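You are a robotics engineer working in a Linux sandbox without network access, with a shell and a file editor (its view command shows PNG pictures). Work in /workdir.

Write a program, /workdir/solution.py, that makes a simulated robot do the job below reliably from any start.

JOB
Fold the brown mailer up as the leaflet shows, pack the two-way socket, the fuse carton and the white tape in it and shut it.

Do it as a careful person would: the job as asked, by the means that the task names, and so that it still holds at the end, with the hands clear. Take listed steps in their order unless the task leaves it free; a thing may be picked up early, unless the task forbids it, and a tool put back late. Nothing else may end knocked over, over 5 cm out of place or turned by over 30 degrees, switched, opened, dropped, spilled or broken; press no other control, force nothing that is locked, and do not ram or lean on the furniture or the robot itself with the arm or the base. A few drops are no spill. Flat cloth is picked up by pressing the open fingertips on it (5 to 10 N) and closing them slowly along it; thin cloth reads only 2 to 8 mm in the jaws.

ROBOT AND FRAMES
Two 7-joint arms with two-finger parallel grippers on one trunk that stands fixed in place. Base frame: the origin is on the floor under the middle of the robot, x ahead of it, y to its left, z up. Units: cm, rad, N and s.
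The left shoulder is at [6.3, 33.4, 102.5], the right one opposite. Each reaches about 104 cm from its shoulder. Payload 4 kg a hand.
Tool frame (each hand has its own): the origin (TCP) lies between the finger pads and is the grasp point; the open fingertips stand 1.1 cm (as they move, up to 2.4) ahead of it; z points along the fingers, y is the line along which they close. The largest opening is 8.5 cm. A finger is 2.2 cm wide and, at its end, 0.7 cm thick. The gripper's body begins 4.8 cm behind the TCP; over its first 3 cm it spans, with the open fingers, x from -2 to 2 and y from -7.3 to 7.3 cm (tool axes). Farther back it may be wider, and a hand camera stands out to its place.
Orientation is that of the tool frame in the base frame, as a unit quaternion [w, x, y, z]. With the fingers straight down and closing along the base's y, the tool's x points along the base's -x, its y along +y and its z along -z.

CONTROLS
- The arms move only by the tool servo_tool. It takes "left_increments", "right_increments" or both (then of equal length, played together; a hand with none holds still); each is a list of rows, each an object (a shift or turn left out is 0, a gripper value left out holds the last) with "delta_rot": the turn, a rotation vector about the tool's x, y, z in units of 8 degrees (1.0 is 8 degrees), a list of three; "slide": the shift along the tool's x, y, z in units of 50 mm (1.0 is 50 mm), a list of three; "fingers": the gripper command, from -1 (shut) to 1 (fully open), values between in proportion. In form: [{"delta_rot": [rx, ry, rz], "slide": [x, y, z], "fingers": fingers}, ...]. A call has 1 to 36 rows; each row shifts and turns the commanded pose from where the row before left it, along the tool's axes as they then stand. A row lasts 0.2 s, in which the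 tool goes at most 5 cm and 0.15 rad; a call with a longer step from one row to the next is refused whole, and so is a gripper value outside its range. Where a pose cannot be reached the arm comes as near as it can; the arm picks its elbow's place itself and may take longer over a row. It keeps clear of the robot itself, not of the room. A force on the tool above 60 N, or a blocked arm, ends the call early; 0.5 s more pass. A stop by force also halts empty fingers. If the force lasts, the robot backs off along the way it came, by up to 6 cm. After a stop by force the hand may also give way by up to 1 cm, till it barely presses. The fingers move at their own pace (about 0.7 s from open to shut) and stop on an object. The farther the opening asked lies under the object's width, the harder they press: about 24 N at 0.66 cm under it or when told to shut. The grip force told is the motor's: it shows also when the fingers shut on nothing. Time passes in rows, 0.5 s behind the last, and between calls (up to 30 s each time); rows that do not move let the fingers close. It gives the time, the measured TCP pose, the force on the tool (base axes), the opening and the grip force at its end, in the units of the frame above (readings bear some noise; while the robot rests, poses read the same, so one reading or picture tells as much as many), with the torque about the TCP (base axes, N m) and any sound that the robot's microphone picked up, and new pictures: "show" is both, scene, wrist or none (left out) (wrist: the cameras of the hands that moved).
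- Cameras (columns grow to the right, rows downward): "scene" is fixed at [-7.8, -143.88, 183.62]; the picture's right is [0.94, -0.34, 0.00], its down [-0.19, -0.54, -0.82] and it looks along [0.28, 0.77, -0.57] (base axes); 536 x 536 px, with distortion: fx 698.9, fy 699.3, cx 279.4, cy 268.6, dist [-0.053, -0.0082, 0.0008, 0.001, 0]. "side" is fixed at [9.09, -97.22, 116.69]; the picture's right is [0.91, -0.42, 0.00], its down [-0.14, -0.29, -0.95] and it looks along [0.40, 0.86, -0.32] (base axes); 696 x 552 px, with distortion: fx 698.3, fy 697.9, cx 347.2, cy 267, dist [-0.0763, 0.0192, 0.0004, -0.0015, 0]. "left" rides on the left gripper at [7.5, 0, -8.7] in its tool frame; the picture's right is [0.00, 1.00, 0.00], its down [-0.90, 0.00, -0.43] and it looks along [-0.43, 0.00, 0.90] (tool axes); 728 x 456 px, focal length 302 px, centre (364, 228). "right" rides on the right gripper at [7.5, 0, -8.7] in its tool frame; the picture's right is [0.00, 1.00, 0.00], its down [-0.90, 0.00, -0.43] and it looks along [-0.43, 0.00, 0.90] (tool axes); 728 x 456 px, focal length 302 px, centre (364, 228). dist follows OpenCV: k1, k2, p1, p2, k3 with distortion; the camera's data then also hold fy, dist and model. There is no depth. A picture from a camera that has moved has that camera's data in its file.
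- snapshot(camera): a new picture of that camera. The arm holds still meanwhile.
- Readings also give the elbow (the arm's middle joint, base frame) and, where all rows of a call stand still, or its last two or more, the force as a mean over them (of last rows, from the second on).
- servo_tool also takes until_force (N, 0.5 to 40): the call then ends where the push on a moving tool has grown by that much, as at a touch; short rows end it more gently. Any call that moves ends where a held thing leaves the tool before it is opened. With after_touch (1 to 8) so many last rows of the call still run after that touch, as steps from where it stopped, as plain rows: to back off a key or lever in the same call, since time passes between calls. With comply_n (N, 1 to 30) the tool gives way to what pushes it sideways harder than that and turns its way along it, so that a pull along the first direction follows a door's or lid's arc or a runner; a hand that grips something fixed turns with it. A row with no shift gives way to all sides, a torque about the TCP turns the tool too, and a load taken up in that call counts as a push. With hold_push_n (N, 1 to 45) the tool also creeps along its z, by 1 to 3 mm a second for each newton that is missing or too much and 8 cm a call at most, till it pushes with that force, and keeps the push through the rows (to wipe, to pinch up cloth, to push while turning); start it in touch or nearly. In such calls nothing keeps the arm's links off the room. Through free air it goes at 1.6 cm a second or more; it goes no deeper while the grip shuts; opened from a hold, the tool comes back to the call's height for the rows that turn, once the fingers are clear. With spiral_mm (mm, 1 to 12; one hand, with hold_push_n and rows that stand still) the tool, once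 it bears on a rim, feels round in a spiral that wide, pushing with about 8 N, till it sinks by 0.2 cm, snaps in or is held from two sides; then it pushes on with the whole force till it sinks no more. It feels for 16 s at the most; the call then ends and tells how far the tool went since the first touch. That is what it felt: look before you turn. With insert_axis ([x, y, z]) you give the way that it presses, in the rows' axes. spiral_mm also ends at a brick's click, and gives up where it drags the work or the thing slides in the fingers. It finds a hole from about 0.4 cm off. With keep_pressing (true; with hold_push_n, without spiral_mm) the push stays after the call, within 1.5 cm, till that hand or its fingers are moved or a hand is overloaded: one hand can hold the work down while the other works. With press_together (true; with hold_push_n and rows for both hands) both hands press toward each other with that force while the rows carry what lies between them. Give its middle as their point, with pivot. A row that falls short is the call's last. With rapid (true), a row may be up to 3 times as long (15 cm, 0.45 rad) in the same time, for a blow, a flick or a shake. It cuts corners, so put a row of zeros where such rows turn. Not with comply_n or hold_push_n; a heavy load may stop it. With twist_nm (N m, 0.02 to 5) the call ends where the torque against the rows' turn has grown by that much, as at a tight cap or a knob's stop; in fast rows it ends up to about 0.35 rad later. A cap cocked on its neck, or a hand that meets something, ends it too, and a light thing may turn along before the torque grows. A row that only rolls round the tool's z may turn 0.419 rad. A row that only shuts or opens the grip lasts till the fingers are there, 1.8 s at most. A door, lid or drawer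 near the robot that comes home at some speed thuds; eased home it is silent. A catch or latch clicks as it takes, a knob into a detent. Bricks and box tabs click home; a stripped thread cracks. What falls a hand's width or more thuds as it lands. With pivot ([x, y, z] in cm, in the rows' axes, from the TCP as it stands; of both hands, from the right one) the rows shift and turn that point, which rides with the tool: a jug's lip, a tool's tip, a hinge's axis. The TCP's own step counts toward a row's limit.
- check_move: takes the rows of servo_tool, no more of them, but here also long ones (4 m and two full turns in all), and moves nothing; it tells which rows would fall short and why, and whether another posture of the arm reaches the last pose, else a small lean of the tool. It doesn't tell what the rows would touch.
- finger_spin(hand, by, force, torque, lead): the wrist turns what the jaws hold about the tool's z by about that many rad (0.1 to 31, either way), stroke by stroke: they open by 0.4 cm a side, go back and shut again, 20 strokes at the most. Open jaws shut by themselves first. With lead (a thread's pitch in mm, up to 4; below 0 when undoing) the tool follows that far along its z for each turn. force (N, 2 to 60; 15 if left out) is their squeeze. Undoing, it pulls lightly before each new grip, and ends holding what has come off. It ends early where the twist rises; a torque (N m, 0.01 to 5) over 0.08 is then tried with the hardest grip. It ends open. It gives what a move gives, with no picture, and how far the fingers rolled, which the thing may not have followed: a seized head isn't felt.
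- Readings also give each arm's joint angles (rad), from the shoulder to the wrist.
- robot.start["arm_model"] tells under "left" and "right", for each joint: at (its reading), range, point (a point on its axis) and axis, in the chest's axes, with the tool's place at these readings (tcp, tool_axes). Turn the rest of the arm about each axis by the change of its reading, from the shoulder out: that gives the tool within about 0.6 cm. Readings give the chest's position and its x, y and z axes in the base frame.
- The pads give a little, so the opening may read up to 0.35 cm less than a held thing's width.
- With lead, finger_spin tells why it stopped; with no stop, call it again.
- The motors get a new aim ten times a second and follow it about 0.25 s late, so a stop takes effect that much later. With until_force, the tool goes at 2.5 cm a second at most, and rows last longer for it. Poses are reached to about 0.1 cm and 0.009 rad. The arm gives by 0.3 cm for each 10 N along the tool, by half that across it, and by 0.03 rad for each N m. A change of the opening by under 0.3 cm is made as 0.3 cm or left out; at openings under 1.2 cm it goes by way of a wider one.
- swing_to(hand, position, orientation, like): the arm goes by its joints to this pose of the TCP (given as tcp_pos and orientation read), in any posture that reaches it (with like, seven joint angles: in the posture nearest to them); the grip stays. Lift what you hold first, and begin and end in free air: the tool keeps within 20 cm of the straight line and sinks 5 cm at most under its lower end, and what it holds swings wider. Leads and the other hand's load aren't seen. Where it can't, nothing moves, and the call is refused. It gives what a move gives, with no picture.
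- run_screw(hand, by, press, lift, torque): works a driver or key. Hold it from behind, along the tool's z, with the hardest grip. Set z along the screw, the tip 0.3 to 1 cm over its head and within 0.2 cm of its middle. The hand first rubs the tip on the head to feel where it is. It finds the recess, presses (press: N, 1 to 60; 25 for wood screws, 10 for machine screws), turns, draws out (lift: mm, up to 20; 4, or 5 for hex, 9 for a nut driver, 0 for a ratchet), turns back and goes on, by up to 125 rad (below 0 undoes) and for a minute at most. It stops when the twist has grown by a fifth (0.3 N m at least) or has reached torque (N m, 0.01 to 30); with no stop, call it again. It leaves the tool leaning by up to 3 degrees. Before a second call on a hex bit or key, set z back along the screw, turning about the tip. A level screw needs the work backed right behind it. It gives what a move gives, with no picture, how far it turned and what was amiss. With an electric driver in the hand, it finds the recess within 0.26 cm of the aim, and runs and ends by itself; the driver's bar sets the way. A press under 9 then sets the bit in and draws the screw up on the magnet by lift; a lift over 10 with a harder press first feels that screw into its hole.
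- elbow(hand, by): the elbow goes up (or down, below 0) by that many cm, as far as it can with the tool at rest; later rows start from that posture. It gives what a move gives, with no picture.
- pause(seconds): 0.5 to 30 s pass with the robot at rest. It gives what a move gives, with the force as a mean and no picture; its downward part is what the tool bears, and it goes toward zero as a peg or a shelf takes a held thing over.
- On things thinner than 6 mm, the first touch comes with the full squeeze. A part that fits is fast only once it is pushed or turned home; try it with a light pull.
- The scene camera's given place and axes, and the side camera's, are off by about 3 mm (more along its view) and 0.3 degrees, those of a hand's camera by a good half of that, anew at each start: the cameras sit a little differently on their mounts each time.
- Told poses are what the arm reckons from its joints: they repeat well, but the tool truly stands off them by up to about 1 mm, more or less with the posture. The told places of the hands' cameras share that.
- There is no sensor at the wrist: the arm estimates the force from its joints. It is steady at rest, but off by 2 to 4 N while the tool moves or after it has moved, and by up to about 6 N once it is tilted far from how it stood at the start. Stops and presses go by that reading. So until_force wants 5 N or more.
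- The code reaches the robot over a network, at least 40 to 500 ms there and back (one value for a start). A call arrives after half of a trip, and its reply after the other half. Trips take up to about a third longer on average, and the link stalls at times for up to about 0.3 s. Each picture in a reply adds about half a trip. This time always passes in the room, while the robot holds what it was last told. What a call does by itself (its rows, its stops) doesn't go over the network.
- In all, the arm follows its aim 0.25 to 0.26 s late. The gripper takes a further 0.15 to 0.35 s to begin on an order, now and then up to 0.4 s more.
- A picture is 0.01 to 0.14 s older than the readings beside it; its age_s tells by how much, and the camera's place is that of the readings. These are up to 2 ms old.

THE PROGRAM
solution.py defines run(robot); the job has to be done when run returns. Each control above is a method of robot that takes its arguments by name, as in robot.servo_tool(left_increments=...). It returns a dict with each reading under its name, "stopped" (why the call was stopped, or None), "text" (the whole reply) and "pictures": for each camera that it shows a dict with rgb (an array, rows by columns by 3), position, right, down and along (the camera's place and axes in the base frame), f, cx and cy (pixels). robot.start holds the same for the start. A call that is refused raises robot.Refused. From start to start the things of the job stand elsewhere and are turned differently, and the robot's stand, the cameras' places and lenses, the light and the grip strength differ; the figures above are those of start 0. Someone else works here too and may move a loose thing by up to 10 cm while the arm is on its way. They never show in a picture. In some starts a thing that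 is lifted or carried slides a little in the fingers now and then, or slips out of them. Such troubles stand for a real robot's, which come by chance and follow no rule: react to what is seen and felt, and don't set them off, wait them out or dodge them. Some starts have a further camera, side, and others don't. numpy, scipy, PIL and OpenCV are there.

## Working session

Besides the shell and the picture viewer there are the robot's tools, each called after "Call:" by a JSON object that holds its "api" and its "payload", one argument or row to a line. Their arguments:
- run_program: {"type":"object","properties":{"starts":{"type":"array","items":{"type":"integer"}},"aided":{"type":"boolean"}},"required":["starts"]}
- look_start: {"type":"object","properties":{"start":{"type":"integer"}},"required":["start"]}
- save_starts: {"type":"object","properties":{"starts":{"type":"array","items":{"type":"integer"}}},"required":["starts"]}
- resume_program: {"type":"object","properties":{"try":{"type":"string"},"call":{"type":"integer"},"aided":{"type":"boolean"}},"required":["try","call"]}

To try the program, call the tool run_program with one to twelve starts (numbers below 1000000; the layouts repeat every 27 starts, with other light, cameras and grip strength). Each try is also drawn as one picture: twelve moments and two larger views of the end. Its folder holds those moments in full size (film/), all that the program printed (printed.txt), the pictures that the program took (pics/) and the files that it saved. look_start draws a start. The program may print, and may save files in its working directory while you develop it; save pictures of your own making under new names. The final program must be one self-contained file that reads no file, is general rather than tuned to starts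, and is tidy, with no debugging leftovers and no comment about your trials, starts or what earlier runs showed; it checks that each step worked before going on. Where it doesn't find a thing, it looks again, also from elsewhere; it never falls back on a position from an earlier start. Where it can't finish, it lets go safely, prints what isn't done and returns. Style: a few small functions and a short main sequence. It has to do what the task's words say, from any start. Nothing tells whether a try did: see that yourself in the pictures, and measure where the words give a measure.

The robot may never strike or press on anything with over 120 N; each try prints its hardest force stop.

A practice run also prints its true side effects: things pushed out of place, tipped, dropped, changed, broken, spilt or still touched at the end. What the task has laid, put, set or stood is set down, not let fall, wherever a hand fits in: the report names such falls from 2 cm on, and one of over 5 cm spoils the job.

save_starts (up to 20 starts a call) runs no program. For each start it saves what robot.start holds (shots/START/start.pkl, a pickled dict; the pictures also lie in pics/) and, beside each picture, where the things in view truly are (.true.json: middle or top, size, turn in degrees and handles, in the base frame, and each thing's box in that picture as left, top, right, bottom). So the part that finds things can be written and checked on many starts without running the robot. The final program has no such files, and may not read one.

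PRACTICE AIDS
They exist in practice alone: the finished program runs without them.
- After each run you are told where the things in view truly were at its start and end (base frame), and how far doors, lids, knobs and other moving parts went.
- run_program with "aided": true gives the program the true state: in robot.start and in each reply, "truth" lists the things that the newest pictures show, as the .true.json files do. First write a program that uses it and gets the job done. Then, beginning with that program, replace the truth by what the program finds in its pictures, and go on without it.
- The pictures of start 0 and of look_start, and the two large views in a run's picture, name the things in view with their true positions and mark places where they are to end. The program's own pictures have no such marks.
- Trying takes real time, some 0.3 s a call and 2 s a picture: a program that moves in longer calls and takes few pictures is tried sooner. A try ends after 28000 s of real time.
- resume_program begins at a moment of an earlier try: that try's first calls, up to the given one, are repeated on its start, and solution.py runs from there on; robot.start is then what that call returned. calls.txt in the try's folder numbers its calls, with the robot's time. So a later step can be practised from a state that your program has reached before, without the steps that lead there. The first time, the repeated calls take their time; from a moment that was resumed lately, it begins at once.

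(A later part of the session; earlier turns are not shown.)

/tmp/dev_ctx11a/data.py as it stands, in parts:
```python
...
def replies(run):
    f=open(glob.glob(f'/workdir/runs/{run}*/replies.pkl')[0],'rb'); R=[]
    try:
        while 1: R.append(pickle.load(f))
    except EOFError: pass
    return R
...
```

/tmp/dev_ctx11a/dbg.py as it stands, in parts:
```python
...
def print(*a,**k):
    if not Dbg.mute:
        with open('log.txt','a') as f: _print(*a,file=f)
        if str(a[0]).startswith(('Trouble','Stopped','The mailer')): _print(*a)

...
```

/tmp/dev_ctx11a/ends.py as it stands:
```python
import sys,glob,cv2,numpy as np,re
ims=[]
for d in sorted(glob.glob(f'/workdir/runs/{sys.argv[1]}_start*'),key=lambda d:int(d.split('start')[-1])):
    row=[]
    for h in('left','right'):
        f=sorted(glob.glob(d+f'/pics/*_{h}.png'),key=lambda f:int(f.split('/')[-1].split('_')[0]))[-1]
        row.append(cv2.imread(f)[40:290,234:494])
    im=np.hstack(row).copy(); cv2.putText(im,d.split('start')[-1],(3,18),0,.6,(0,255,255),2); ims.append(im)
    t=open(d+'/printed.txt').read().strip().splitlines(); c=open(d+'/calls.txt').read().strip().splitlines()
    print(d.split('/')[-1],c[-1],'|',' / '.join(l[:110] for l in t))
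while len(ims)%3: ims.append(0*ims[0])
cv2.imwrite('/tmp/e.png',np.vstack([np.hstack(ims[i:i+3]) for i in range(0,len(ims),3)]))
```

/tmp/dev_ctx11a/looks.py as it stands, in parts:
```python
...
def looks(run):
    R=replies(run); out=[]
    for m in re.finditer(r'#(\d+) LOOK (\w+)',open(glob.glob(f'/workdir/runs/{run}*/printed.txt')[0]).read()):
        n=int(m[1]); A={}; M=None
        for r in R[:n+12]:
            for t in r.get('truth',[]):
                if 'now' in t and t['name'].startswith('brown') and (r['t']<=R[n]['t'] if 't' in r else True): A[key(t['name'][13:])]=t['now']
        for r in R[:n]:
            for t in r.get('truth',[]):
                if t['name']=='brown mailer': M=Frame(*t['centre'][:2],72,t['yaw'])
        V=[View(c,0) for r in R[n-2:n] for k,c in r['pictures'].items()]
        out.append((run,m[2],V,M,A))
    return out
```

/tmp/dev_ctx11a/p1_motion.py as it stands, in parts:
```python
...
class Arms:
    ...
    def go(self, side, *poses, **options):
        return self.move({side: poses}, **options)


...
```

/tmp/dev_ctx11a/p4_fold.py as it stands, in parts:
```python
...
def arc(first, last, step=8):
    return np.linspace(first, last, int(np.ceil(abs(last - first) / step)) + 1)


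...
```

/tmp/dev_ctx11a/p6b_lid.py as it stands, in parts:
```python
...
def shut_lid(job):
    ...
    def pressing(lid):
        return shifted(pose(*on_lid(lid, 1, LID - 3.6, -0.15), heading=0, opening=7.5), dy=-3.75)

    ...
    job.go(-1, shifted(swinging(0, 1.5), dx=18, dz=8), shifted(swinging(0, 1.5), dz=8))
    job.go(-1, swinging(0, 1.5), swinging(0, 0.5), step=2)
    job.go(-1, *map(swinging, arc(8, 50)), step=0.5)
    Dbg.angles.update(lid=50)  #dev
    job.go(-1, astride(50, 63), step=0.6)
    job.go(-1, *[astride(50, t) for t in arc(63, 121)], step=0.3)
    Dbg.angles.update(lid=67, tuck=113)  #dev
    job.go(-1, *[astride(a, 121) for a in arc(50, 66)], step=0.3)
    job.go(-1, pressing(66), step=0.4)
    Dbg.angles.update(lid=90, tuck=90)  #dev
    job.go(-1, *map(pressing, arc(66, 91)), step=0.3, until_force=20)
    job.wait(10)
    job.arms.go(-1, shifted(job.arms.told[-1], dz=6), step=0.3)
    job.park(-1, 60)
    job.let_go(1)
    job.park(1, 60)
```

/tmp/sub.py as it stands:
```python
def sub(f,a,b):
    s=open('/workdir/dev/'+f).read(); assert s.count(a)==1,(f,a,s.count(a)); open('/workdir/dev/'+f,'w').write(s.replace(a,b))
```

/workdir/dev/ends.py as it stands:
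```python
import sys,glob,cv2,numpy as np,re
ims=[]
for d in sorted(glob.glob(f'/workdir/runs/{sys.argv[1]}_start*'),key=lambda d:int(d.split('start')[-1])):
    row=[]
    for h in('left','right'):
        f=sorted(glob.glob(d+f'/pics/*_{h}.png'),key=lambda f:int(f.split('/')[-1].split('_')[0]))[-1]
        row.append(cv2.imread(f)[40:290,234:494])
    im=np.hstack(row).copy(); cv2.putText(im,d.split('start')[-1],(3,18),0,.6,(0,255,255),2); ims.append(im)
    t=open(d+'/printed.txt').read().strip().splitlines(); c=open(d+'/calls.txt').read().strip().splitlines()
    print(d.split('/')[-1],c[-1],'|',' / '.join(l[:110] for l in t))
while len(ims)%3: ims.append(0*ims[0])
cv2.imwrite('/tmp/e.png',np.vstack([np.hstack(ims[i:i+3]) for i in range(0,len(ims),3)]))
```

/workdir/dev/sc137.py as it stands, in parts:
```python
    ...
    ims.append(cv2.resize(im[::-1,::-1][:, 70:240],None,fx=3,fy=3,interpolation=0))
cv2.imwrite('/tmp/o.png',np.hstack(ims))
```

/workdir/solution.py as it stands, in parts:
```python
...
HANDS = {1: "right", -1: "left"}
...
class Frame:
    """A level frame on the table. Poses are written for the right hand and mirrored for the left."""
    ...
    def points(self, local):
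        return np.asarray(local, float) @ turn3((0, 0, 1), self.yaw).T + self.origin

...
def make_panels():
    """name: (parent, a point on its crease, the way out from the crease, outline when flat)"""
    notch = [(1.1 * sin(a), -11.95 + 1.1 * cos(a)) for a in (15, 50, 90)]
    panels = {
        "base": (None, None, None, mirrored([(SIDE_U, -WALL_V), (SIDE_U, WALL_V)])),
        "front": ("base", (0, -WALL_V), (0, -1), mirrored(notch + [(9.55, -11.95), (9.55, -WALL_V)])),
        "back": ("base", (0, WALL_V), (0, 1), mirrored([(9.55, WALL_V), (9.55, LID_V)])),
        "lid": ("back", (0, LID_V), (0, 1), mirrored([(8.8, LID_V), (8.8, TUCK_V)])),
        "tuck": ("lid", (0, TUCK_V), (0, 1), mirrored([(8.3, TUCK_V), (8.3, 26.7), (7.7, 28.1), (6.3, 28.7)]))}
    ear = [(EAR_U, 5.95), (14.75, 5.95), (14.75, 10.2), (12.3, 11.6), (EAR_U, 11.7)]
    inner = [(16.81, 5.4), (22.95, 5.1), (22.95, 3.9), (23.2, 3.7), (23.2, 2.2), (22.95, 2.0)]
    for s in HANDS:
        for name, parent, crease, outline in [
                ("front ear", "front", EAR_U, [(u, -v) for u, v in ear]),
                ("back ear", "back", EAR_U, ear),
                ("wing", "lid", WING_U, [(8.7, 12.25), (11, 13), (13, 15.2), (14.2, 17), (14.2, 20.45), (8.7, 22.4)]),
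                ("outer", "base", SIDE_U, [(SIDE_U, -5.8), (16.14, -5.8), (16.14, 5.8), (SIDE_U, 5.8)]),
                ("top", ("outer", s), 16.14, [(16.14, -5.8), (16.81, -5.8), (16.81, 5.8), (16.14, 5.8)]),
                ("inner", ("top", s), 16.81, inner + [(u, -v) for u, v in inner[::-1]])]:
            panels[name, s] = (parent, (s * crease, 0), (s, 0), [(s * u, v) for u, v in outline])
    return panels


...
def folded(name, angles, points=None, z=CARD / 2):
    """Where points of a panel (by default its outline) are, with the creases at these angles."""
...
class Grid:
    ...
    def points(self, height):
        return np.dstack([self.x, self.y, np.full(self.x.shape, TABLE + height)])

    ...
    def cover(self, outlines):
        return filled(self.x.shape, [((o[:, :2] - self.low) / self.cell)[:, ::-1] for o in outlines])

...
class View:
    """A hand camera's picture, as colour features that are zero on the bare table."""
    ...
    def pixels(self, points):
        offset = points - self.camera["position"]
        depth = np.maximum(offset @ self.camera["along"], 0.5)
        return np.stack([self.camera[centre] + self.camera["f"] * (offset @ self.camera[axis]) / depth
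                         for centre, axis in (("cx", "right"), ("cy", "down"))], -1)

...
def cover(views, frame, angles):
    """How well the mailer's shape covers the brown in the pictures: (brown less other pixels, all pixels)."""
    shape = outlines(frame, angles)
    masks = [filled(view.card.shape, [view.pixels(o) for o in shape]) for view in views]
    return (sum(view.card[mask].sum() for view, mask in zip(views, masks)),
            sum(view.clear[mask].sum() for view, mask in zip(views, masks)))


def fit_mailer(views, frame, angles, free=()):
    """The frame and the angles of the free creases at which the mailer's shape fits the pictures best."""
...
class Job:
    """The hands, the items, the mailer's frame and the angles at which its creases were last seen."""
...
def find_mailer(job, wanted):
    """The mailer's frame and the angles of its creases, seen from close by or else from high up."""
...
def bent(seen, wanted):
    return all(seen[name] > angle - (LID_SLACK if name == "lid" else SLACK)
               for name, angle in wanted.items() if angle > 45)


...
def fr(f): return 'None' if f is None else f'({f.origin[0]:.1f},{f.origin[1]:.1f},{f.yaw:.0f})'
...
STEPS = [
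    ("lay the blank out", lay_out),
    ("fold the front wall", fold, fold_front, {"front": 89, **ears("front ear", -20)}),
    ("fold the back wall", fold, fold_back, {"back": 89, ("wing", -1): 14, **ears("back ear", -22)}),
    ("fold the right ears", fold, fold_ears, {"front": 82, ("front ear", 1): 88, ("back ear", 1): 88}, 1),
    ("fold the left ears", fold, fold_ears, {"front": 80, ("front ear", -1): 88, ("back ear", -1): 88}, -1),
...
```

```bash
cd /workdir/dev; python3 - <<'E'
import sys; sys.path.insert(0,'/tmp')
from sub import sub
sub('p6b_lid.py','''    job.go(-1, pressing(66), step=0.4)
    job.go(-1, *map(pressing, arc(66, 91)), step=0.3, until_force=20)''','''    job.go(-1, pressing(74), step=0.4)
    job.go(-1, *map(pressing, arc(74, 91)), step=0.3, until_force=20)''')
E
cd ..; R="'076_start106',480" dev/all; cat > dev/lidlog.py <<'E'
import pickle,numpy as np,sys,glob
np.set_printoptions(precision=2,suppress=True,linewidth=200)
def load(r):
    f=open(r+'/replies.pkl','rb'); L=[]
    while True:
        try: L.append(pickle.load(f))
        except EOFError: return L
for run in sorted(glob.glob(f'/workdir/runs/{sys.argv[1]}*')):
    try: L=load(run)
    except FileNotFoundError: continue
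    out=[]
    for i,r in enumerate(L):
        T={t['name'].replace('brown mailer ',''):t for t in r.get('truth',[])}
        if i>len(L)-70 and 'left_tcp_pos' in r and 'lid' in T and T['lid']['now']>40 and 'tuck flap' in T and r['left_tcp_pos'][2]<85 and abs(r['left_tcp_pos'][1])<4:
            out.append(f"{T['lid']['now']:.0f}/{T['tuck flap']['now']:.0f}({np.linalg.norm(r['left_force']):.0f})")
    print(run.split('/')[-1],*out)
E
python3 dev/lidlog.py 07[2-6]
```

```text
072_start113 47/119(4) 62/121(4) 62/70(4) 85/60(8) 85/59(8) 57/116(4) 72/116(3) 70/102(2) 90/89(2) 90/89(2)
073_start11 50/116(2) 65/118(6) 62/105(7) 91/88(7) 91/88(7)
073_start113 47/117(3) 47/118(4) 63/119(4) 61/105(5) 90/89(3) 90/89(3)
073_start19 51/117(5) 65/118(6) 62/104(4) 91/89(3) 91/89(2)
073_start2
073_start23
073_start9 47/118(2) 49/118(2) 47/119(3) 63/119(1) 62/105(4) 90/90(2) 90/90(2)
074_start10 49/120(4) 64/120(6) 64/104(2) 90/90(3) 90/90(3)
074_start15 49/118(4) 49/118(6) 65/119(5) 62/105(5) 90/89(4) 90/89(3)
074_start2 48/118(5) 48/118(4) 64/119(6) 61/104(5) 89/91(6) 89/90(5)
074_start23 45/119(3) 47/119(3) 63/119(5) 62/104(3) 90/90(4) 90/90(3)
076_start104 48/120(2) 63/120(3) 61/104(4) 89/90(4) 90/90(3)
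076_start106 49/118(4) 64/119(4) 63/69(3) 85/59(8) 86/58(7) 56/115(5) 72/115(5) 71/102(1) 91/89(2) 91/89(1)
076_start108 48/118(7) 63/121(7) 60/105(4) 90/90(3) 90/90(2)
076_start111 50/118(5) 64/119(5) 62/104(5) 89/90(5) 90/90(4)
076_start126 48/120(4) 64/121(6) 61/105(5) 90/90(4) 90/89(3)
076_start137 48/116(4) 63/119(4) 62/104(5) 89/91(5) 89/90(4)Traceback (most recent call last):
  File "<stdin>", line 3, in <module>
  File "/tmp/sub.py", line 2, in sub
    s=open('/workdir/dev/'+f).read(); assert s.count(a)==1,(f,a,s.count(a)); open('/workdir/dev/'+f,'w').write(s.replace(a,b))
                                             ^^^^^^^^^^^^^
AssertionError: ('p6b_lid.py', '    job.go(-1, pressing(66), step=0.4)\n    job.go(-1, *map(pressing, arc(66, 91)), step=0.3, until_force=20)', 0)
```

Call:
{"api": "resume_program", "payload": {
  "try": "076_start106",
  "call": 480,
  "aided": true
}}

```text
start 106: the program ran to its end; ended at 1468 s after 21 calls; force stops 0; side effects: none; picture: runs/077_start106/film.png
truly, at the start (base frame, cm): brown mailer middle [37.2, 3.7, 72.1], turned -62.0 degrees; two-way socket middle [65.1, -32.5, 73.0], turned 41.0 degrees; brown mailer inside top [37.6, 3.9, 72.3], turned -62.0 degrees; fuse carton middle [62.4, -18.5, 72.9], turned 82.0 degrees; white tape middle [58.3, 31.0, 72.9], turned 99.0 degrees; brown mailer lid middle [52.6, 11.9, 72.1], turned to -0.0 degrees (shut 90.0, open 0.0); brown mailer tuck flap middle [59.9, 15.8, 72.1], turned to -0.0 degrees (shut 90.0, open 0.0); brown mailer left lid wing middle [47.5, 21.7, 72.1], turned to 0.0 degrees (shut 90.0, open 0.0); brown mailer back wall middle [45.0, 7.9, 72.1], turned to -0.0 degrees (shut 90.0, open 0.0); brown mailer left back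 ear middle [39.2, 18.4, 72.1], turned to 0.0 degrees (shut 90.0, open 0.0); brown mailer right lid wing middle [57.8, 2.2, 72.1], turned to 0.0 degrees (shut 90.0, open 0.0); brown mailer right back ear middle [50.5, -2.8, 72.1], turned to 0.0 degrees (shut 90.0, open 0.0); brown mailer right inner wall middle [46.6, -13.9, 72.1], turned to 0.0 degrees (shut 90.0, open 0.0); brown mailer left outer wall middle [31.1, 15.2, 72.1], turned to -0.0 degrees (shut 90.0, open 0.0); brown mailer right wall top middle [45.0, -10.8, 72.1], turned to 0.0 degrees (shut 90.0, open 0.0); brown mailer left wall top middle [29.5, 18.3, 72.1], turned to 0.0 degrees (shut 90.0, open 0.0)
truly, at the end (base frame, cm): brown mailer middle [53.1, -0.4, 72.1], turned -90.0 degrees; two-way socket middle [53.1, -6.4, 73.3], turned -1.0 degrees; brown mailer inside top [53.5, -0.4, 72.3], turned -90.0 degrees; fuse carton middle [53.2, 5.3, 73.2], turned 1.0 degrees; white tape middle [53.3, -0.5, 73.2], turned -85.0 degrees; red plug shell middle [59.9, 57.9, 74.2], turned -90.0 degrees; green plug shell middle [59.9, 65.1, 74.2], turned -50.0 degrees; yellow plug shell middle [67.1, 57.9, 74.2], turned -70.0 degrees
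truly, parts that move: brown mailer lid turns from 90 (shut) to 0 (open) degrees: -0 at the start, -30.9 to 89.4 on the way, 89.3 at the end; brown mailer tuck flap turns from 90 (shut) to 0 (open) degrees: -0 at the start, -0 to 118.7 on the way, 90.3 at the end; brown mailer left lid wing turns from 90 (shut) to 0 (open) degrees: 0 at the start, -20.8 to 156.4 on the way, 93.3 at the end; brown mailer back wall turns from 90 (shut) to 0 (open) degrees: -0 at the start, -0 to 152.6 on the way, 91 at the end; brown mailer left back ear turns from 90 (shut) to 0 (open) degrees: 0 at the start, -46.3 to 143.8 on the way, 89.5 at the end; brown mailer right lid wing turns from 90 (shut) to 0 (open) degrees: 0 at the start, 0 to 158.7 on the way, 93.9 at the end; brown mailer right back ear turns from 90 (shut) to 0 (open) degrees: 0 at the start, -46.3 to 142.4 on the way, 89.5 at the end; brown mailer right inner wall turns from 90 (shut) to 0 (open) degrees: 0 at the start, 0 to 140 on the way, 87.6 at the end
The mailer is folded, packed and shut.
```

```bash
cd /workdir/dev; grep -n "pressing" p6b_lid.py; sed -i 's/pressing(66)/pressing(74)/; s/arc(66, 91)/arc(74, 91)/' p6b_lid.py; grep -n "pressing" p6b_lid.py; cd ..;  R="'076_start106',480" dev/all; grep -n "pressing(74)" solution.py
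```

```text
70:    def pressing(lid):
88:    job.go(-1, pressing(66), step=0.4)
90:    job.go(-1, *map(pressing, arc(66, 91)), step=0.3, until_force=20)
70:    def pressing(lid):
88:    job.go(-1, pressing(74), step=0.4)
90:    job.go(-1, *map(pressing, arc(74, 91)), step=0.3, until_force=20)
1370:    job.go(-1, pressing(74), step=0.4)
```

Call:
{"api": "resume_program", "payload": {
  "try": "076_start106",
  "call": 480,
  "aided": true
}}

```text
start 106: the program ran to its end; ended at 1468 s after 21 calls; force stops 0; side effects: none; picture: runs/078_start106/film.png
truly, at the start (base frame, cm): brown mailer middle [37.2, 3.7, 72.1], turned -62.0 degrees; two-way socket middle [65.1, -32.5, 73.0], turned 41.0 degrees; brown mailer inside top [37.6, 3.9, 72.3], turned -62.0 degrees; fuse carton middle [62.4, -18.5, 72.9], turned 82.0 degrees; white tape middle [58.3, 31.0, 72.9], turned 99.0 degrees; brown mailer lid middle [52.6, 11.9, 72.1], turned to -0.0 degrees (shut 90.0, open 0.0); brown mailer tuck flap middle [59.9, 15.8, 72.1], turned to -0.0 degrees (shut 90.0, open 0.0); brown mailer left lid wing middle [47.5, 21.7, 72.1], turned to 0.0 degrees (shut 90.0, open 0.0); brown mailer back wall middle [45.0, 7.9, 72.1], turned to -0.0 degrees (shut 90.0, open 0.0); brown mailer left back ear middle [39.2, 18.4, 72.1], turned to 0.0 degrees (shut 90.0, open 0.0); brown mailer right lid wing middle [57.8, 2.2, 72.1], turned to 0.0 degrees (shut 90.0, open 0.0); brown mailer right back ear middle [50.5, -2.8, 72.1], turned to 0.0 degrees (shut 90.0, open 0.0); brown mailer right inner wall middle [46.6, -13.9, 72.1], turned to 0.0 degrees (shut 90.0, open 0.0); brown mailer left outer wall middle [31.1, 15.2, 72.1], turned to -0.0 degrees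 (shut 90.0, open 0.0); brown mailer right wall top middle [45.0, -10.8, 72.1], turned to 0.0 degrees (shut 90.0, open 0.0); brown mailer left wall top middle [29.5, 18.3, 72.1], turned to 0.0 degrees (shut 90.0, open 0.0)
truly, at the end (base frame, cm): brown mailer middle [53.1, -0.4, 72.1], turned -90.0 degrees; fuse carton middle [53.2, 5.3, 73.2], turned 1.0 degrees; white tape middle [53.3, -0.5, 73.2], turned -85.0 degrees; red plug shell middle [59.9, 57.9, 74.2], turned -90.0 degrees; green plug shell middle [59.9, 65.1, 74.2], turned -50.0 degrees; yellow plug shell middle [67.1, 57.9, 74.2], turned -70.0 degrees
truly, parts that move: brown mailer lid turns from 90 (shut) to 0 (open) degrees: -0 at the start, -0 to 90.2 on the way, 90.1 at the end; brown mailer tuck flap turns from 90 (shut) to 0 (open) degrees: -0 at the start, -0 to 118.1 on the way, 89.5 at the end; brown mailer left lid wing turns from 90 (shut) to 0 (open) degrees: 0 at the start, 0 to 93.4 on the way, 93.3 at the end; brown mailer back wall turns from 90 (shut) to 0 (open) degrees: -0 at the start, -0 to 91.2 on the way, 91.1 at the end; brown mailer left back ear turns from 90 (shut) to 0 (open) degrees: 0 at the start, 0 to 0 on the way, 0 at the end; brown mailer right lid wing turns from 90 (shut) to 0 (open) degrees: 0 at the start, 0 to 94 on the way, 93.9 at the end; brown mailer right back ear turns from 90 (shut) to 0 (open) degrees: 0 at the start, 0 to 0 on the way, 0 at the end; brown mailer right inner wall turns from 90 (shut) to 0 (open) degrees: 0 at the start, 0 to 87.6 on the way, 87.6 at the end
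The mailer is folded, packed and shut.
```

```bash
cd /workdir; python3 dev/lidlog.py 07[78]; python3 - <<'E'
import pickle,numpy as np
np.set_printoptions(precision=2,suppress=True,linewidth=200)
f=open('/workdir/runs/078_start106/replies.pkl','rb'); L=[]
while True:
    try: L.append(pickle.load(f))
    except EOFError: break
for i in range(479,488):
    r=L[i]; T={t['name'].replace('brown mailer ',''):t for t in r.get('truth',[])}
    s=' '.join(f"{k[:9]}={T[k]['now']:.0f}" for k in ('lid','tuck flap','left lid wing','right lid wing','front wall','back wall') if k in T)
    print(i,np.array(r['left_tcp_pos']),np.array(r['left_force']).round(),r['left_width'],s,(r.get('stopped') or '')[:50],r.get('heard') or '')
E
python3 dev/ends.py 078
```

```text
077_start106 49/118(4) 64/119(4) 63/104(3) 89/91(3) 89/90(3)
078_start106 49/118(4) 64/118(4) 71/103(3) 90/90(3) 90/89(2)
479 [50.2   0.79 85.29] [1. 0. 0.] 6.88 lid=47 tuck flap=65 left lid =93 right lid=94 front wal=90  
480 [50.54  0.78 84.57] [-3. -1.  2.] 4.15 lid=49 tuck flap=118 left lid =93 right lid=94 front wal=90  
481 [49.28  0.75 82.06] [-1.  2.  3.] 4.25 lid=64 tuck flap=118 left lid =93 right lid=94 front wal=90 back wall=91  
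482 [48.    0.77 82.22] [1. 1. 3.] 7.53 lid=71 tuck flap=103 left lid =93 right lid=94 front wal=89 back wall=91  
483 [47.59  0.76 79.91] [1. 1. 3.] 7.53 lid=90 tuck flap=90 left lid =93 right lid=94 front wal=89 back wall=91  
484 [47.59  0.76 79.89] [0. 1. 1.] 7.53 lid=90 tuck flap=89 left lid =93 right lid=94 front wal=89 back wall=91  
485 [47.51  0.79 85.81] [-1.  1. -1.] 7.47 lid=90 tuck flap=89 left lid =93 right lid=94 front wal=89 back wall=91  
486 [50.04 26.76 86.33] [ 1. -0. -1.] 0.0 lid=90 tuck flap=90 left lid =93 right lid=94 front wal=89 back wall=91  
487 [50.01 26.8  86.3 ] [-1.  1. -2.] 0.0 lid=90 tuck flap=90 left lid =93 right lid=94 front wal=89 back wall=91  
078_start106 501 1468.2 s swing_to | The mailer is folded, packed and shut.
```

View /tmp/e.png

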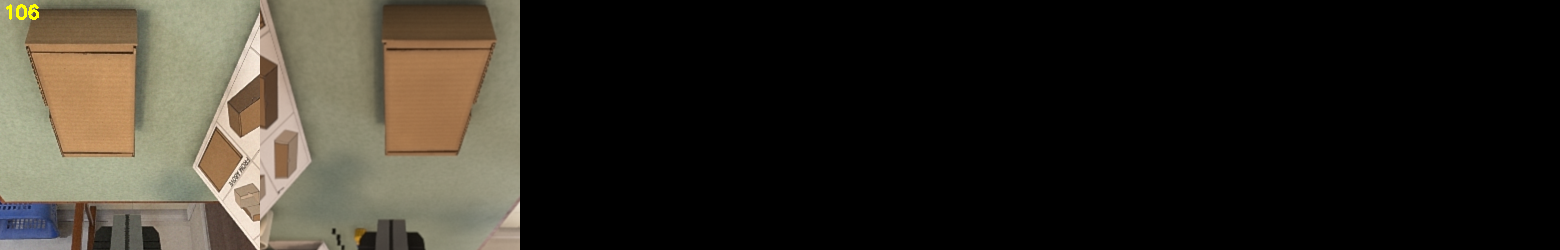

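```bash
cd /workdir; grep -n -E "left the tool|LOOK BAD" runs/074_start2/log.txt | cut -c1-330; grep -h "tuck:" runs/07[2-6]*/log.txt | grep -v "lid:90" | cut -c1-50 | tr '\n' ';'; python3 - <<'E'
import pickle,numpy as np
np.set_printoptions(precision=2,suppress=True,linewidth=200)
f=open('/workdir/runs/074_start2/replies.pkl','rb'); L=[]
while True:
    try: L.append(pickle.load(f))
    except EOFError: break
print()
for i in range(592,640):
    r=L[i]; T={t['name'].replace('brown mailer ',''):t for t in r.get('truth',[])}
    s=' '.join(f"{k[:9]}={T[k]['now']:.0f}" for k in ('lid','tuck flap','back wall') if k in T)
    if s: print(i,np.array(r.get('right_tcp_pos',0)),np.array(r.get('right_force',0)).round(),r.get('right_width'),s,(r.get('stopped') or '')[:90])
E
```

```text
55:  !! ['stopped in row 8 (right hand): the held thing left the tool; the commanded pose is now the measured one']
61:  !! ['stopped in row 36 (right hand): the held thing left the tool; the commanded pose is now the measured one']
75:#613 LOOK BAD lid:9 tuck:29 0.76 fit  e(0.00,-0.30,0.2) box  e(0.00,-0.15,0.0) M(-0.2,0.0) y0 lbe=90 lfe=90 liw=88 lwing=-3 low=90 lwt=91 rfe=90 riw=87 row=90 rwt=92
#426 LOOK ok lid:4 tuck:85 0.70 fit  e(0.20,-0.19,;#498 LOOK BAD lid:56 tuck:58 0.92 fit  e(0.20,-0.1;#743 LOOK ok lid:4 tuck:85 0.67 fit  e(0.20,0.12,-;#630 LOOK ok lid:4 tuck:53 0.72 fit  e(0.20,-0.08,;#586 LOOK ok lid:4 tuck:55 0.78 fit  e(0.20,-0.08,;#583 LOOK ok lid:2 tuck:59 0.76 fit  e(0.15,-0.20,;#571 LOOK ok lid:2 tuck:58 0.84 fit  e(0.20,-0.45,;#641 LOOK ok lid:2 tuck:88 0.74 fit  e(0.00,0.04,-;#613 LOOK BAD lid:9 tuck:29 0.76 fit  e(0.00,-0.30;#634 LOOK ok lid:1 tuck:62 0.77 fit  e(-0.05,-0.25;#651 LOOK ok lid:5 tuck:97 0.79 fit  e(0.10,-0.11,;#423 LOOK ok lid:5 tuck:52 0.74 fit  e(0.20,0.17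,0;#426 LOOK ok lid:2 tuck:88 0.81 fit  e(-0.05,-0.04;#498 LOOK BAD lid:54 tuck:58 0.91 fit  e(-0.20,0.0;#424 LOOK ok lid:2 tuck:60 0.79 fit  e(0.10,0.08,0;#447 LOOK ok lid:2 tuck:61 0.76 fit  e(0.10,-0.07,;#472 LOOK ok lid:5 tuck:49 0.72 fit  e(0.10,0.25,0;#403 LOOK ok lid:4 tuck:94 0.75 fit  e(0.00,-0.03,;
597 [ 49.95 -27.85  85.97] [ 2. -1.  0.] 5.51 back wall=89 
598 [ 49.95 -27.84  85.97] [ 2. -1.  0.] 5.51 back wall=89 
599 [ 61.72 -17.78  92.87] [ 0.  4. -5.] 5.51 back wall=89 
600 [61.72 -9.23 92.9 ] [ 1.  4. -5.] 0.29 lid=-11 tuck flap=-1 back wall=90 
601 [53.44 -9.18 87.52] [-1.  5. -3.] 0.32 lid=9 tuck flap=108 back wall=90 
602 [53.44 -9.19 87.52] [-1.  4. -3.] 0.29 lid=9 tuck flap=108 back wall=90 
603 [55.1  -9.25 91.13] [ 0.  6. -4.] 0.29 lid=1 tuck flap=63 back wall=90 
604 [ 55.17 -19.35  91.21] [-0.  3. -4.] 2.48 lid=1 back wall=90 
605 [ 55.17 -19.3   91.19] [ 0.  3. -4.] 2.48 tuck flap=62 
608 [ 57.96 -19.32 103.97] [ 1.  1. -3.] 0.0 lid=1 tuck flap=62 
609 0 0 None lid=1 tuck flap=62 
610 0 0 None lid=1 tuck flap=62 
611 [ 57.95 -19.3  103.94] [ 2.  1. -2.] 0.0 lid=1 tuck flap=62 
612 [ 57.95 -19.29 103.95] [ 2.  1. -2.] 0.0 lid=1 tuck flap=62 
618 [ 50.   -27.87  85.98] [ 2. -0.  0.] 5.54 lid=1 back wall=90 
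619 [ 50.   -27.85  85.99] [ 2. -0.  0.] 5.54 lid=1 back wall=90 
620 [ 54.62 -17.84  92.24] [ 0.  3. -4.] 5.54 lid=1 back wall=90 
621 [54.61 -9.25 93.02] [1. 1. 8.] 0.47 lid=2 tuck flap=43 back wall=90 
622 [53.4  -9.24 87.14] [-1.  3. -5.] 0.32 lid=4 tuck flap=113 back wall=90 
623 [53.41 -9.24 87.15] [-0.  3. -5.] 0.32 lid=3 tuck flap=113 back wall=90 
624 [55.13 -9.24 91.49] [0. 2. 5.] 0.36 lid=-5 tuck flap=71 back wall=90 
625 [ 55.17 -19.32  90.89] [ 0.  3. -3.] 2.48 lid=-2 back wall=90 
626 [ 55.19 -19.28  90.89] [ 0.  3. -4.] 2.48 tuck flap=66 
629 [ 58.03 -19.24 103.78] [ 2.  1. -3.] 0.0 lid=-2 tuck flap=66 
630 0 0 None lid=-2 tuck flap=66 
631 0 0 None lid=-2 tuck flap=66 
632 [ 58.08 -19.23 103.95] [ 1.  0. -2.] 0.0 lid=-2 tuck flap=66 
633 [ 58.07 -19.23 103.92] [ 1.  0. -2.] 0.0 lid=-2 tuck flap=66 
639 [ 50.01 -27.85  86.43] [ 0. -2.  0.] 0.0 lid=-2 back wall=90 
```

```bash
cd /workdir; dev/final; cat dev/looks.py | head -40; python3 - <<'E'
import sys; sys.path.insert(0,'/workdir')
import pickle,numpy as np,cv2
from solution import *
f=open('/workdir/runs/074_start2/replies.pkl','rb'); L=[]
while True:
    try: L.append(pickle.load(f))
    except EOFError: break
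ims=[]
T={t['name'].replace('brown mailer ',''):t for t in L[609]['truth']}
m=T['brown mailer']; fr=Frame(*m['centre'][:2],72,m['yaw'])
ang={'front':89,'back':90,'lid':1,'tuck':62,('wing',-1):-3}
for s in HANDS:
    for n in ('outer','top','inner','front ear','back ear'): ang[n,s]=90
for i in (609,610):
    p=list(L[i]['pictures'].values())[0]; v=View(p,0); im=p['rgb'][...,::-1].copy()
    c=cv2.cvtColor(np.uint8((v.card+1)*127),cv2.COLOR_GRAY2BGR)
    for a,col in ((62,(0,255,0)),(29,(0,0,255))):
        o=fr.points(folded('tuck',{**ang,'tuck':a})); cv2.polylines(im,[np.int32(v.pixels(o))],True,col,1); cv2.polylines(c,[np.int32(v.pixels(o))],True,col,1)
    ims.append(np.vstack([im[:330,100:630],c[:330,100:630]]))
cv2.imwrite('/tmp/o.png',np.hstack(ims))
E
```

```text
"""collect looks of runs: list of (run,label,views,truth frame,truth angles)"""
exec(open('/workdir/dev/ev.py').read())
import re
def key(n):
    w=n.split(); s={'left':-1,'right':1}.get(w[0]); n=' '.join(w[1:]) if s else n
    n={'front wall':'front','back wall':'back','tuck flap':'tuck','lid wing':'wing','outer wall':'outer','inner wall':'inner','wall top':'top'}.get(n,n)
    return (n,s) if s else n
def looks(run):
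    R=replies(run); out=[]
    for m in re.finditer(r'#(\d+) LOOK (\w+)',open(glob.glob(f'/workdir/runs/{run}*/printed.txt')[0]).read()):
        n=int(m[1]); A={}; M=None
        for r in R[:n+12]:
            for t in r.get('truth',[]):
                if 'now' in t and t['name'].startswith('brown') and (r['t']<=R[n]['t'] if 't' in r else True): A[key(t['name'][13:])]=t['now']
        for r in R[:n]:
            for t in r.get('truth',[]):
                if t['name']=='brown mailer': M=Frame(*t['centre'][:2],72,t['yaw'])
        V=[View(c,0) for r in R[n-2:n] for k,c in r['pictures'].items()]
        out.append((run,m[2],V,M,A))
    return out
```

View /tmp/o.png

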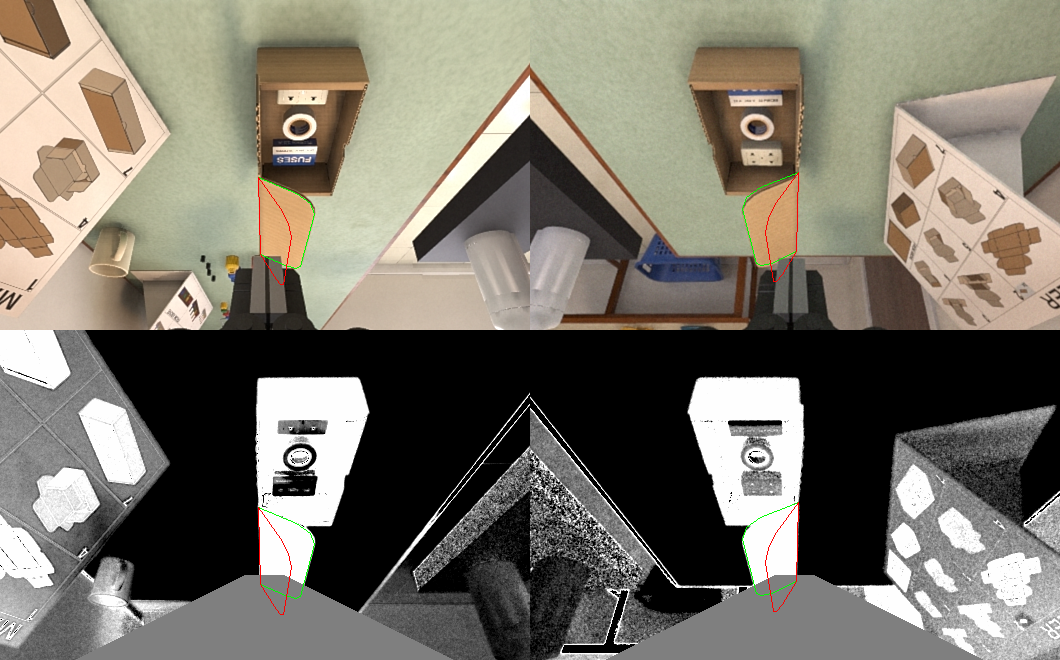

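```bash
cd /workdir; cat > dev/tuckfit.py <<'E'
import sys; sys.path.insert(0,'/workdir')
import pickle,numpy as np,cv2,glob,re,os
from solution import *
np.set_printoptions(precision=0,suppress=True,linewidth=200)
def key(n):
    w=n.split(); s={'left':-1,'right':1}.get(w[0]); n=' '.join(w[1:]) if s else n
    n={'front wall':'front','back wall':'back','tuck flap':'tuck','lid wing':'wing','outer wall':'outer','inner wall':'inner','wall top':'top'}.get(n,n)
    return (n,s) if s else n
def collect():
    if os.path.exists('/tmp/looks11.pkl'): return pickle.load(open('/tmp/looks11.pkl','rb'))
    out=[]
    for run in sorted(glob.glob('/workdir/runs/07[2346]_*')):
        f=open(run+'/replies.pkl','rb'); L=[]
        while True:
            try: L.append(pickle.load(f))
            except EOFError: break
        for m in re.finditer(r'#(\d+) LOOK (\w+) (.*?) \d\.\d\d fit',open(run+'/log.txt').read()):
            n=int(m[1]); A={}; M=None
            if not re.search('tuck|rw|lw',m[3]) or not all(L[i].get('pictures') for i in (n-4,n-3)): continue
            for r in L[:n+1]:
                for t in r.get('truth',[]):
                    if 'now' in t and t['name'].startswith('brown'): A[key(t['name'][13:])]=t['now']
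                    if t['name']=='brown mailer': M=(*t['centre'][:2],72,t['yaw'])
            out.append((run[-12:],m[3],[c for i in (n-4,n-3) for c in L[i]['pictures'].values()],M,A))
    pickle.dump(out,open('/tmp/looks11.pkl','wb')); return out
if __name__=='__main__':
    for run,label,P,M,A in collect():
        if 'tuck' in label and A['lid']<20 and ('start2' in run[-6:] or '106' in run):
            V=[View(p,0) for p in P]; print(run,label,A['lid'],A['tuck'])
            fr,_=fit_mailer(V,Frame(*M),A); base=cover(V,fr,A)[0]
            print('   ',np.arange(0,121,10))
            for lid in (-4,-2,0,2,4,6,9,12): print(f'{lid:3d}',np.array([cover(V,fr,{**A,'lid':lid,'tuck':t})[0]-base for t in range(0,121,10)]))
E
python3 dev/tuckfit.py
```

```text
s/074_start2 lid:9 tuck:29 0.6 62.0
    [  0  10  20  30  40  50  60  70  80  90 100 110 120]
 -4 [-8804. -7955. -7431. -6543. -5660. -4763. -4013. -3538. -3411. -3493. -3781. -4152. -4705.]
 -2 [-7143. -6439. -5571. -4660. -3748. -2863. -2141. -1797. -1849. -1964. -2250. -2701. -3246.]
  0 [-5577. -4724. -3779. -2858. -1930. -1079.  -453.  -556.  -583.  -607.  -899. -1384. -1929.]
  2 [-4592. -3709. -2767. -1824.  -877.  -226.  -387.  -616.  -527.  -303.  -412.  -816. -1394.]
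  4 [-4051. -3163. -2198. -1231.  -476.  -569. -1025. -1140.  -958.  -665.  -455.  -803. -1335.]
  6 [-3509. -2634. -1604.  -679.  -693. -1207. -1560. -1618. -1352. -1029.  -703.  -808. -1298.]
  9 [-2675. -1691.  -818.  -950. -1644. -2185. -2394. -2300. -2006. -1493. -1044.  -868. -1267.]
 12 [-1734.  -870. -1069. -1941. -2616. -3055. -3187. -3070. -2625. -1923. -1381. -1080. -1236.]
s/074_start2 lid:1 tuck:62 -1.8 66.3
    [  0  10  20  30  40  50  60  70  80  90 100 110 120]
 -4 [-6613. -5730. -5272. -4416. -3488. -2602. -1873. -1386. -1384. -1459. -1642. -2009. -2517.]
 -2 [-4942. -4247. -3448. -2529. -1601.  -720.   -34.  -102.  -206.   -76.  -176.  -523. -1031.]
  0 [-4767. -4357. -3486. -2552. -1594.  -876.  -935. -1297. -1297. -1045.  -822. -1103. -1545.]
  2 [-5680. -4796. -3925. -2943. -2073. -2063. -2531. -2771. -2709. -2417. -2099. -2032. -2445.]
  4 [-5337. -4460. -3526. -2554. -2418. -2847. -3317. -3464. -3339. -2990. -2550. -2301. -2610.]
  6 [-4801. -3858. -2911. -2504. -2842. -3524. -3885. -3957. -3756. -3260. -2813. -2457. -2598.]
  9 [-3957. -2936. -2582. -3050. -3837. -4433. -4652. -4584. -4230. -3686. -3164. -2735. -2595.]
 12 [-3077. -2639. -3262. -4176. -4923. -5356. -5497. -5364. -4862. -4155. -3503. -3058. -2752.]
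076_start106 lid:2 tuck:88 -0.1 62.1
    [  0  10  20  30  40  50  60  70  80  90 100 110 120]
 -4 [-8164. -7413. -6815. -5923. -4992. -4084. -3350. -2914. -2853. -2932. -3179. -3556. -4130.]
 -2 [-6555. -5850. -4964. -4023. -3073. -2221. -1544. -1272. -1324. -1426. -1711. -2124. -2685.]
  0 [-4950. -4046. -3137. -2206. -1250.  -392.    38.  -188.  -196.  -105.  -349.  -802. -1312.]
  2 [-4707. -3844. -2902. -1922.  -977.  -490.  -780.  -966.  -926.  -725.  -655. -1024. -1572.]
  4 [-4262. -3341. -2363. -1404.  -778.  -958. -1403. -1499. -1390. -1093.  -911. -1086. -1598.]
  6 [-3704. -2750. -1747.  -963.  -966. -1553. -1912. -1935. -1740. -1424. -1124. -1089. -1542.]
  9 [-2831. -1818. -1018. -1188. -1964. -2487. -2667. -2586. -2296. -1856. -1459. -1215. -1476.]
 12 [-1955. -1098. -1407. -2296. -2950. -3311. -3470. -3336. -2939. -2347. -1861. -1505. -1540.]
```

```bash
cd /workdir; cat > dev/lookreg.py <<'E'
"""regression of the fold check: real looks must pass, the look of the step before must not"""
import sys; sys.path.insert(0,'/workdir')
import pickle,numpy as np,cv2,glob,re,os,time
cv2.setNumThreads(1)
import solution as S
from solution import *
FOLDS=[s for s in STEPS if s[1] is fold]
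def short(n): return n if isinstance(n,str) else 'rl'[n[1]<0]+''.join(w[0] for w in n[0].split())
def collect():
    if os.path.exists('/tmp/looks11b.pkl'): return pickle.load(open('/tmp/looks11b.pkl','rb'))
    out=[]
    for run in sorted(glob.glob('/workdir/runs/07[2346]_*')):
        f=open(run+'/replies.pkl','rb'); L=[]
        while True:
            try: L.append(pickle.load(f))
            except EOFError: break
        row=[]
        for m in re.finditer(r'#(\d+) LOOK (\w+) (.*?) \d\.\d\d fit .*? box +e\((.*?)\)',open(run+'/log.txt').read()):
            n=int(m[1]); M=None; A={}
            if not all(L[i].get('pictures') for i in (n-4,n-3)): continue
            for r in L[:n+1]:
                for t in r.get('truth',[]):
                    if t['name']=='brown mailer': M=(*t['centre'][:2],72,t['yaw'])
                    if 'now' in t: A[t['name'][13:]]=t['now']
            row.append(({w.split(':')[0] for w in m[3].split()},[c for i in (n-4,n-3) for c in L[i]['pictures'].values()],M,A))
        out.append((run.split('/')[-1],row))
    pickle.dump(out,open('/tmp/looks11b.pkl','wb')); return out
class J:
    walled=Job.walled; angle=Job.angle
def check(P,M,angles,wanted,rng):
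    j=J(); j.box=Frame(M[0]+rng.normal(0,.15),M[1]+rng.normal(0,.15),72,M[3]+rng.normal(0,.4)); j.angles=angles; V=[View(p,0) for p in P]; j.look=lambda:V
    S.survey=lambda *a:V
    try: fr,seen=find_mailer(j,wanted)
    except Failed: return None,None,{}
    return bent(seen,wanted),np.hypot(*(fr.origin[:2]-M[:2])),seen
def one(item):
    run,row=item; rng=np.random.default_rng(1); res=[]; angles={}; i=0; prev=None
    for name,_,_,wanted,*_ in FOLDS:
        keys={short(k) for k in {'lid':0,**wanted}}
        while i<len(row) and not (row[i][0]==keys and (name!='shut the lid' or row[i][3]['lid']>80)): prev=row[i]; i+=1
        if i==len(row): break
        ok,e,seen=check(row[i][1],row[i][2],angles,wanted,rng)
        res.append((run,name,'true',ok,e,{short(k):round(seen[k]) for k in {'lid':0,**wanted} if k in seen}))
        if prev is not None and any(a>45 for a in wanted.values()) and name!='square the walls up':
            ok,e,seen=check(prev[1],prev[2],angles,wanted,rng)
            res.append((run,name,'undone',ok,e,{short(k):round(seen[k]) for k in {'lid':0,**wanted} if k in seen}))
        angles={**angles,**wanted}; prev=row[i]; i+=1
    return res
if __name__=='__main__':
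    from multiprocessing import Pool
    t=time.time()
    R=sum(Pool(2).map(one,collect(),1),[])
    for r in R:
        if r[3]!=(r[2]=='true'): print('WRONG',r)
    for name,*_ in FOLDS:
        for kind in('true','undone'):
            X=[r for r in R if r[1]==name and r[2]==kind and r[3] is not None]
            if X: print(f'{name:22s}{kind:7s}n={len(X)} e<={max(r[4] for r in X):.2f}',*[f"{k}:{min(r[5][k] for r in X)}..{max(r[5][k] for r in X)}" for k in X[0][5]])
    print(time.time()-t)
E
OMP_NUM_THREADS=1 python3 dev/lookreg.py
```

```text
WRONG ('072_start113', 'fold the right wing', 'undone', True, np.float64(0.257166843553191), {'lid': 3, 'rw': 92})
WRONG ('072_start113', 'fold the left wing', 'undone', True, np.float64(0.2821559513681388), {'lid': 2, 'lw': 92})
WRONG ('073_start11', 'fold the right wing', 'undone', True, np.float64(0.1622954445094531), {'lid': 3, 'rw': 92})
WRONG ('073_start11', 'fold the left wing', 'undone', True, np.float64(0.3697092102470323), {'lid': 2, 'lw': 92})
WRONG ('073_start113', 'fold the right ears', 'undone', True, np.float64(0.24163546472187342), {'lid': 1, 'front': 87, 'rfe': 88, 'rbe': 88})
WRONG ('073_start113', 'fold the right wing', 'undone', True, np.float64(0.251810466053607), {'lid': 4, 'rw': 92})
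WRONG ('073_start113', 'fold the left wing', 'undone', True, np.float64(0.302857357370786), {'lid': 2, 'lw': 92})
WRONG ('073_start19', 'fold the right wing', 'undone', True, np.float64(0.1110453839159012), {'lid': 2, 'rw': 92})
WRONG ('073_start19', 'fold the left wing', 'undone', True, np.float64(0.23516958961526646), {'lid': 2, 'lw': 92})
WRONG ('073_start9', 'fold the right ears', 'undone', True, np.float64(0.1532983997684391), {'lid': 4, 'front': 85, 'rfe': 88, 'rbe': 88})
WRONG ('073_start9', 'fold the right wing', 'undone', True, np.float64(0.251810466053607), {'lid': 2, 'rw': 92})
WRONG ('073_start9', 'fold the left wing', 'undone', True, np.float64(0.24274383950604841), {'lid': 1, 'lw': 92})
WRONG ('074_start10', 'fold the right wing', 'undone', True, np.float64(0.5240321612320289), {'lid': 2, 'rw': 92})
WRONG ('074_start10', 'fold the left wing', 'undone', True, np.float64(0.38411509649643594), {'lid': 2, 'lw': 92})
WRONG ('074_start15', 'fold the right wing', 'undone', True, np.float64(0.0905460192568664), {'lid': 2, 'rw': 92})
WRONG ('074_start15', 'fold the left wing', 'undone', True, np.float64(0.1615205421936495), {'lid': 2, 'lw': 92})
WRONG ('074_start2', 'fold the tuck flap', 'true', False, np.float64(0.18482758335552543), {'lid': 8, 'tuck': 33})
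WRONG ('074_start2', 'fold the right wing', 'undone', True, np.float64(0.33521436635488566), {'lid': 0, 'rw': 92})
WRONG ('074_start2', 'fold the left wing', 'undone', True, np.float64(0.2695202177070672), {'lid': 2, 'lw': 92})
WRONG ('074_start23', 'fold the tuck flap', 'true', False, np.float64(0.14356565249513403), {'lid': 8, 'tuck': 34})
WRONG ('074_start23', 'fold the right wing', 'undone', True, np.float64(0.1666842119307822), {'lid': 2, 'rw': 92})
WRONG ('074_start23', 'fold the left wing', 'undone', True, np.float64(0.10196141703201832), {'lid': 2, 'lw': 92})
WRONG ('076_start104', 'fold the right wing', 'undone', True, np.float64(0.1606271911787341), {'lid': 3, 'rw': 92})
WRONG ('076_start104', 'fold the left wing', 'undone', True, np.float64(0.23516958961526646), {'lid': 2, 'lw': 92})
WRONG ('076_start106', 'fold the tuck flap', 'true', False, np.float64(0.022805971024476474), {'lid': 10, 'tuck': 29})
WRONG ('076_start106', 'fold the right wing', 'undone', True, np.float64(0.06308659424080026), {'lid': 2, 'rw': 92})
WRONG ('076_start106', 'fold the left wing', 'undone', True, np.float64(0.1404067911530307), {'lid': 2, 'lw': 92})
WRONG ('076_start108', 'fold the right wing', 'undone', True, np.float64(0.12220306964939412), {'lid': 2, 'rw': 92})
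WRONG ('076_start108', 'fold the left wing', 'undone', True, np.float64(0.18605732075221212), {'lid': 1, 'lw': 92})
WRONG ('076_start111', 'fold the right wing', 'undone', True, np.float64(0.2895228245068337), {'lid': 4, 'rw': 92})
WRONG ('076_start111', 'fold the left wing', 'undone', True, np.float64(0.18219258453255777), {'lid': 4, 'lw': 92})
WRONG ('076_start126', 'fold the right wing', 'undone', True, np.float64(0.13412178194609345), {'lid': 2, 'rw': 92})
WRONG ('076_start126', 'fold the left wing', 'undone', True, np.float64(0.19177146509543505), {'lid': 1, 'lw': 92})
WRONG ('076_start137', 'fold the right wing', 'undone', True, np.float64(0.06308659424080026), {'lid': 2, 'rw': 92})
WRONG ('076_start137', 'fold the left wing', 'undone', True, np.float64(0.13231299476746278), {'lid': 2, 'lw': 92})
fold the front wall   true   n=16 e<=0.38 lid:-2..1 front:90..91 rfe:-25..-16 lfe:-27..-18
fold the back wall    true   n=16 e<=0.38 lid:1..6 back:89..90 lw:14..14 rbe:-24..-19 lbe:-23..-19
fold the back wall    undone n=16 e<=0.37 lid:-5..1 back:-1..3 lw:-5..2 rbe:-5..7 lbe:-3..3
fold the right ears   true   n=16 e<=0.42 lid:-14..-5 front:81..83 rfe:88..88 rbe:88..88
fold the right ears   undone n=16 e<=0.38 lid:1..7 front:80..87 rfe:-25..88 rbe:-23..88
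fold the left ears    true   n=16 e<=0.36 lid:-16..-8 front:81..84 lfe:88..88 lbe:88..88
fold the left ears    undone n=16 e<=0.40 lid:-13..-5 front:80..83 lfe:-28..-18 lbe:-29..-23
square the walls up   true   n=16 e<=0.44 lid:-17..-12 front:90..91 lw:-5..-2
fold the right wall   true   n=16 e<=0.35 lid:-17..-12 ro:89..110 rt:90..90 ri:90..90
fold the right wall   undone n=16 e<=0.44 lid:-16..-12 ro:-9..4 rt:-16..275 ri:-7..89
fold the left wall    true   n=16 e<=0.43 lid:-14..-10 lo:90..97 lt:90..100 li:90..90
fold the left wall    undone n=16 e<=0.50 lid:-17..-12 lo:-5..1 lt:-1..269 li:-1..90
place the box         true   n=16 e<=0.48 lid:-14..-11
fold the tuck flap    true   n=15 e<=0.44 lid:1..10 tuck:29..94
fold the tuck flap    undone n=15 e<=0.48 lid:-13..-10 tuck:-5..1
fold the right wing   true   n=15 e<=0.51 lid:0..4 rw:92..92
fold the right wing   undone n=15 e<=0.52 lid:0..4 rw:92..92
fold the left wing    true   n=15 e<=0.50 lid:1..3 lw:92..92
fold the left wing    undone n=15 e<=0.38 lid:1..4 lw:92..92
shut the lid          true   n=15 e<=0.49 lid:89..90 tuck:90..90
shut the lid          undone n=15 e<=0.47 lid:1..55 tuck:53..94
231.15335083007812
```

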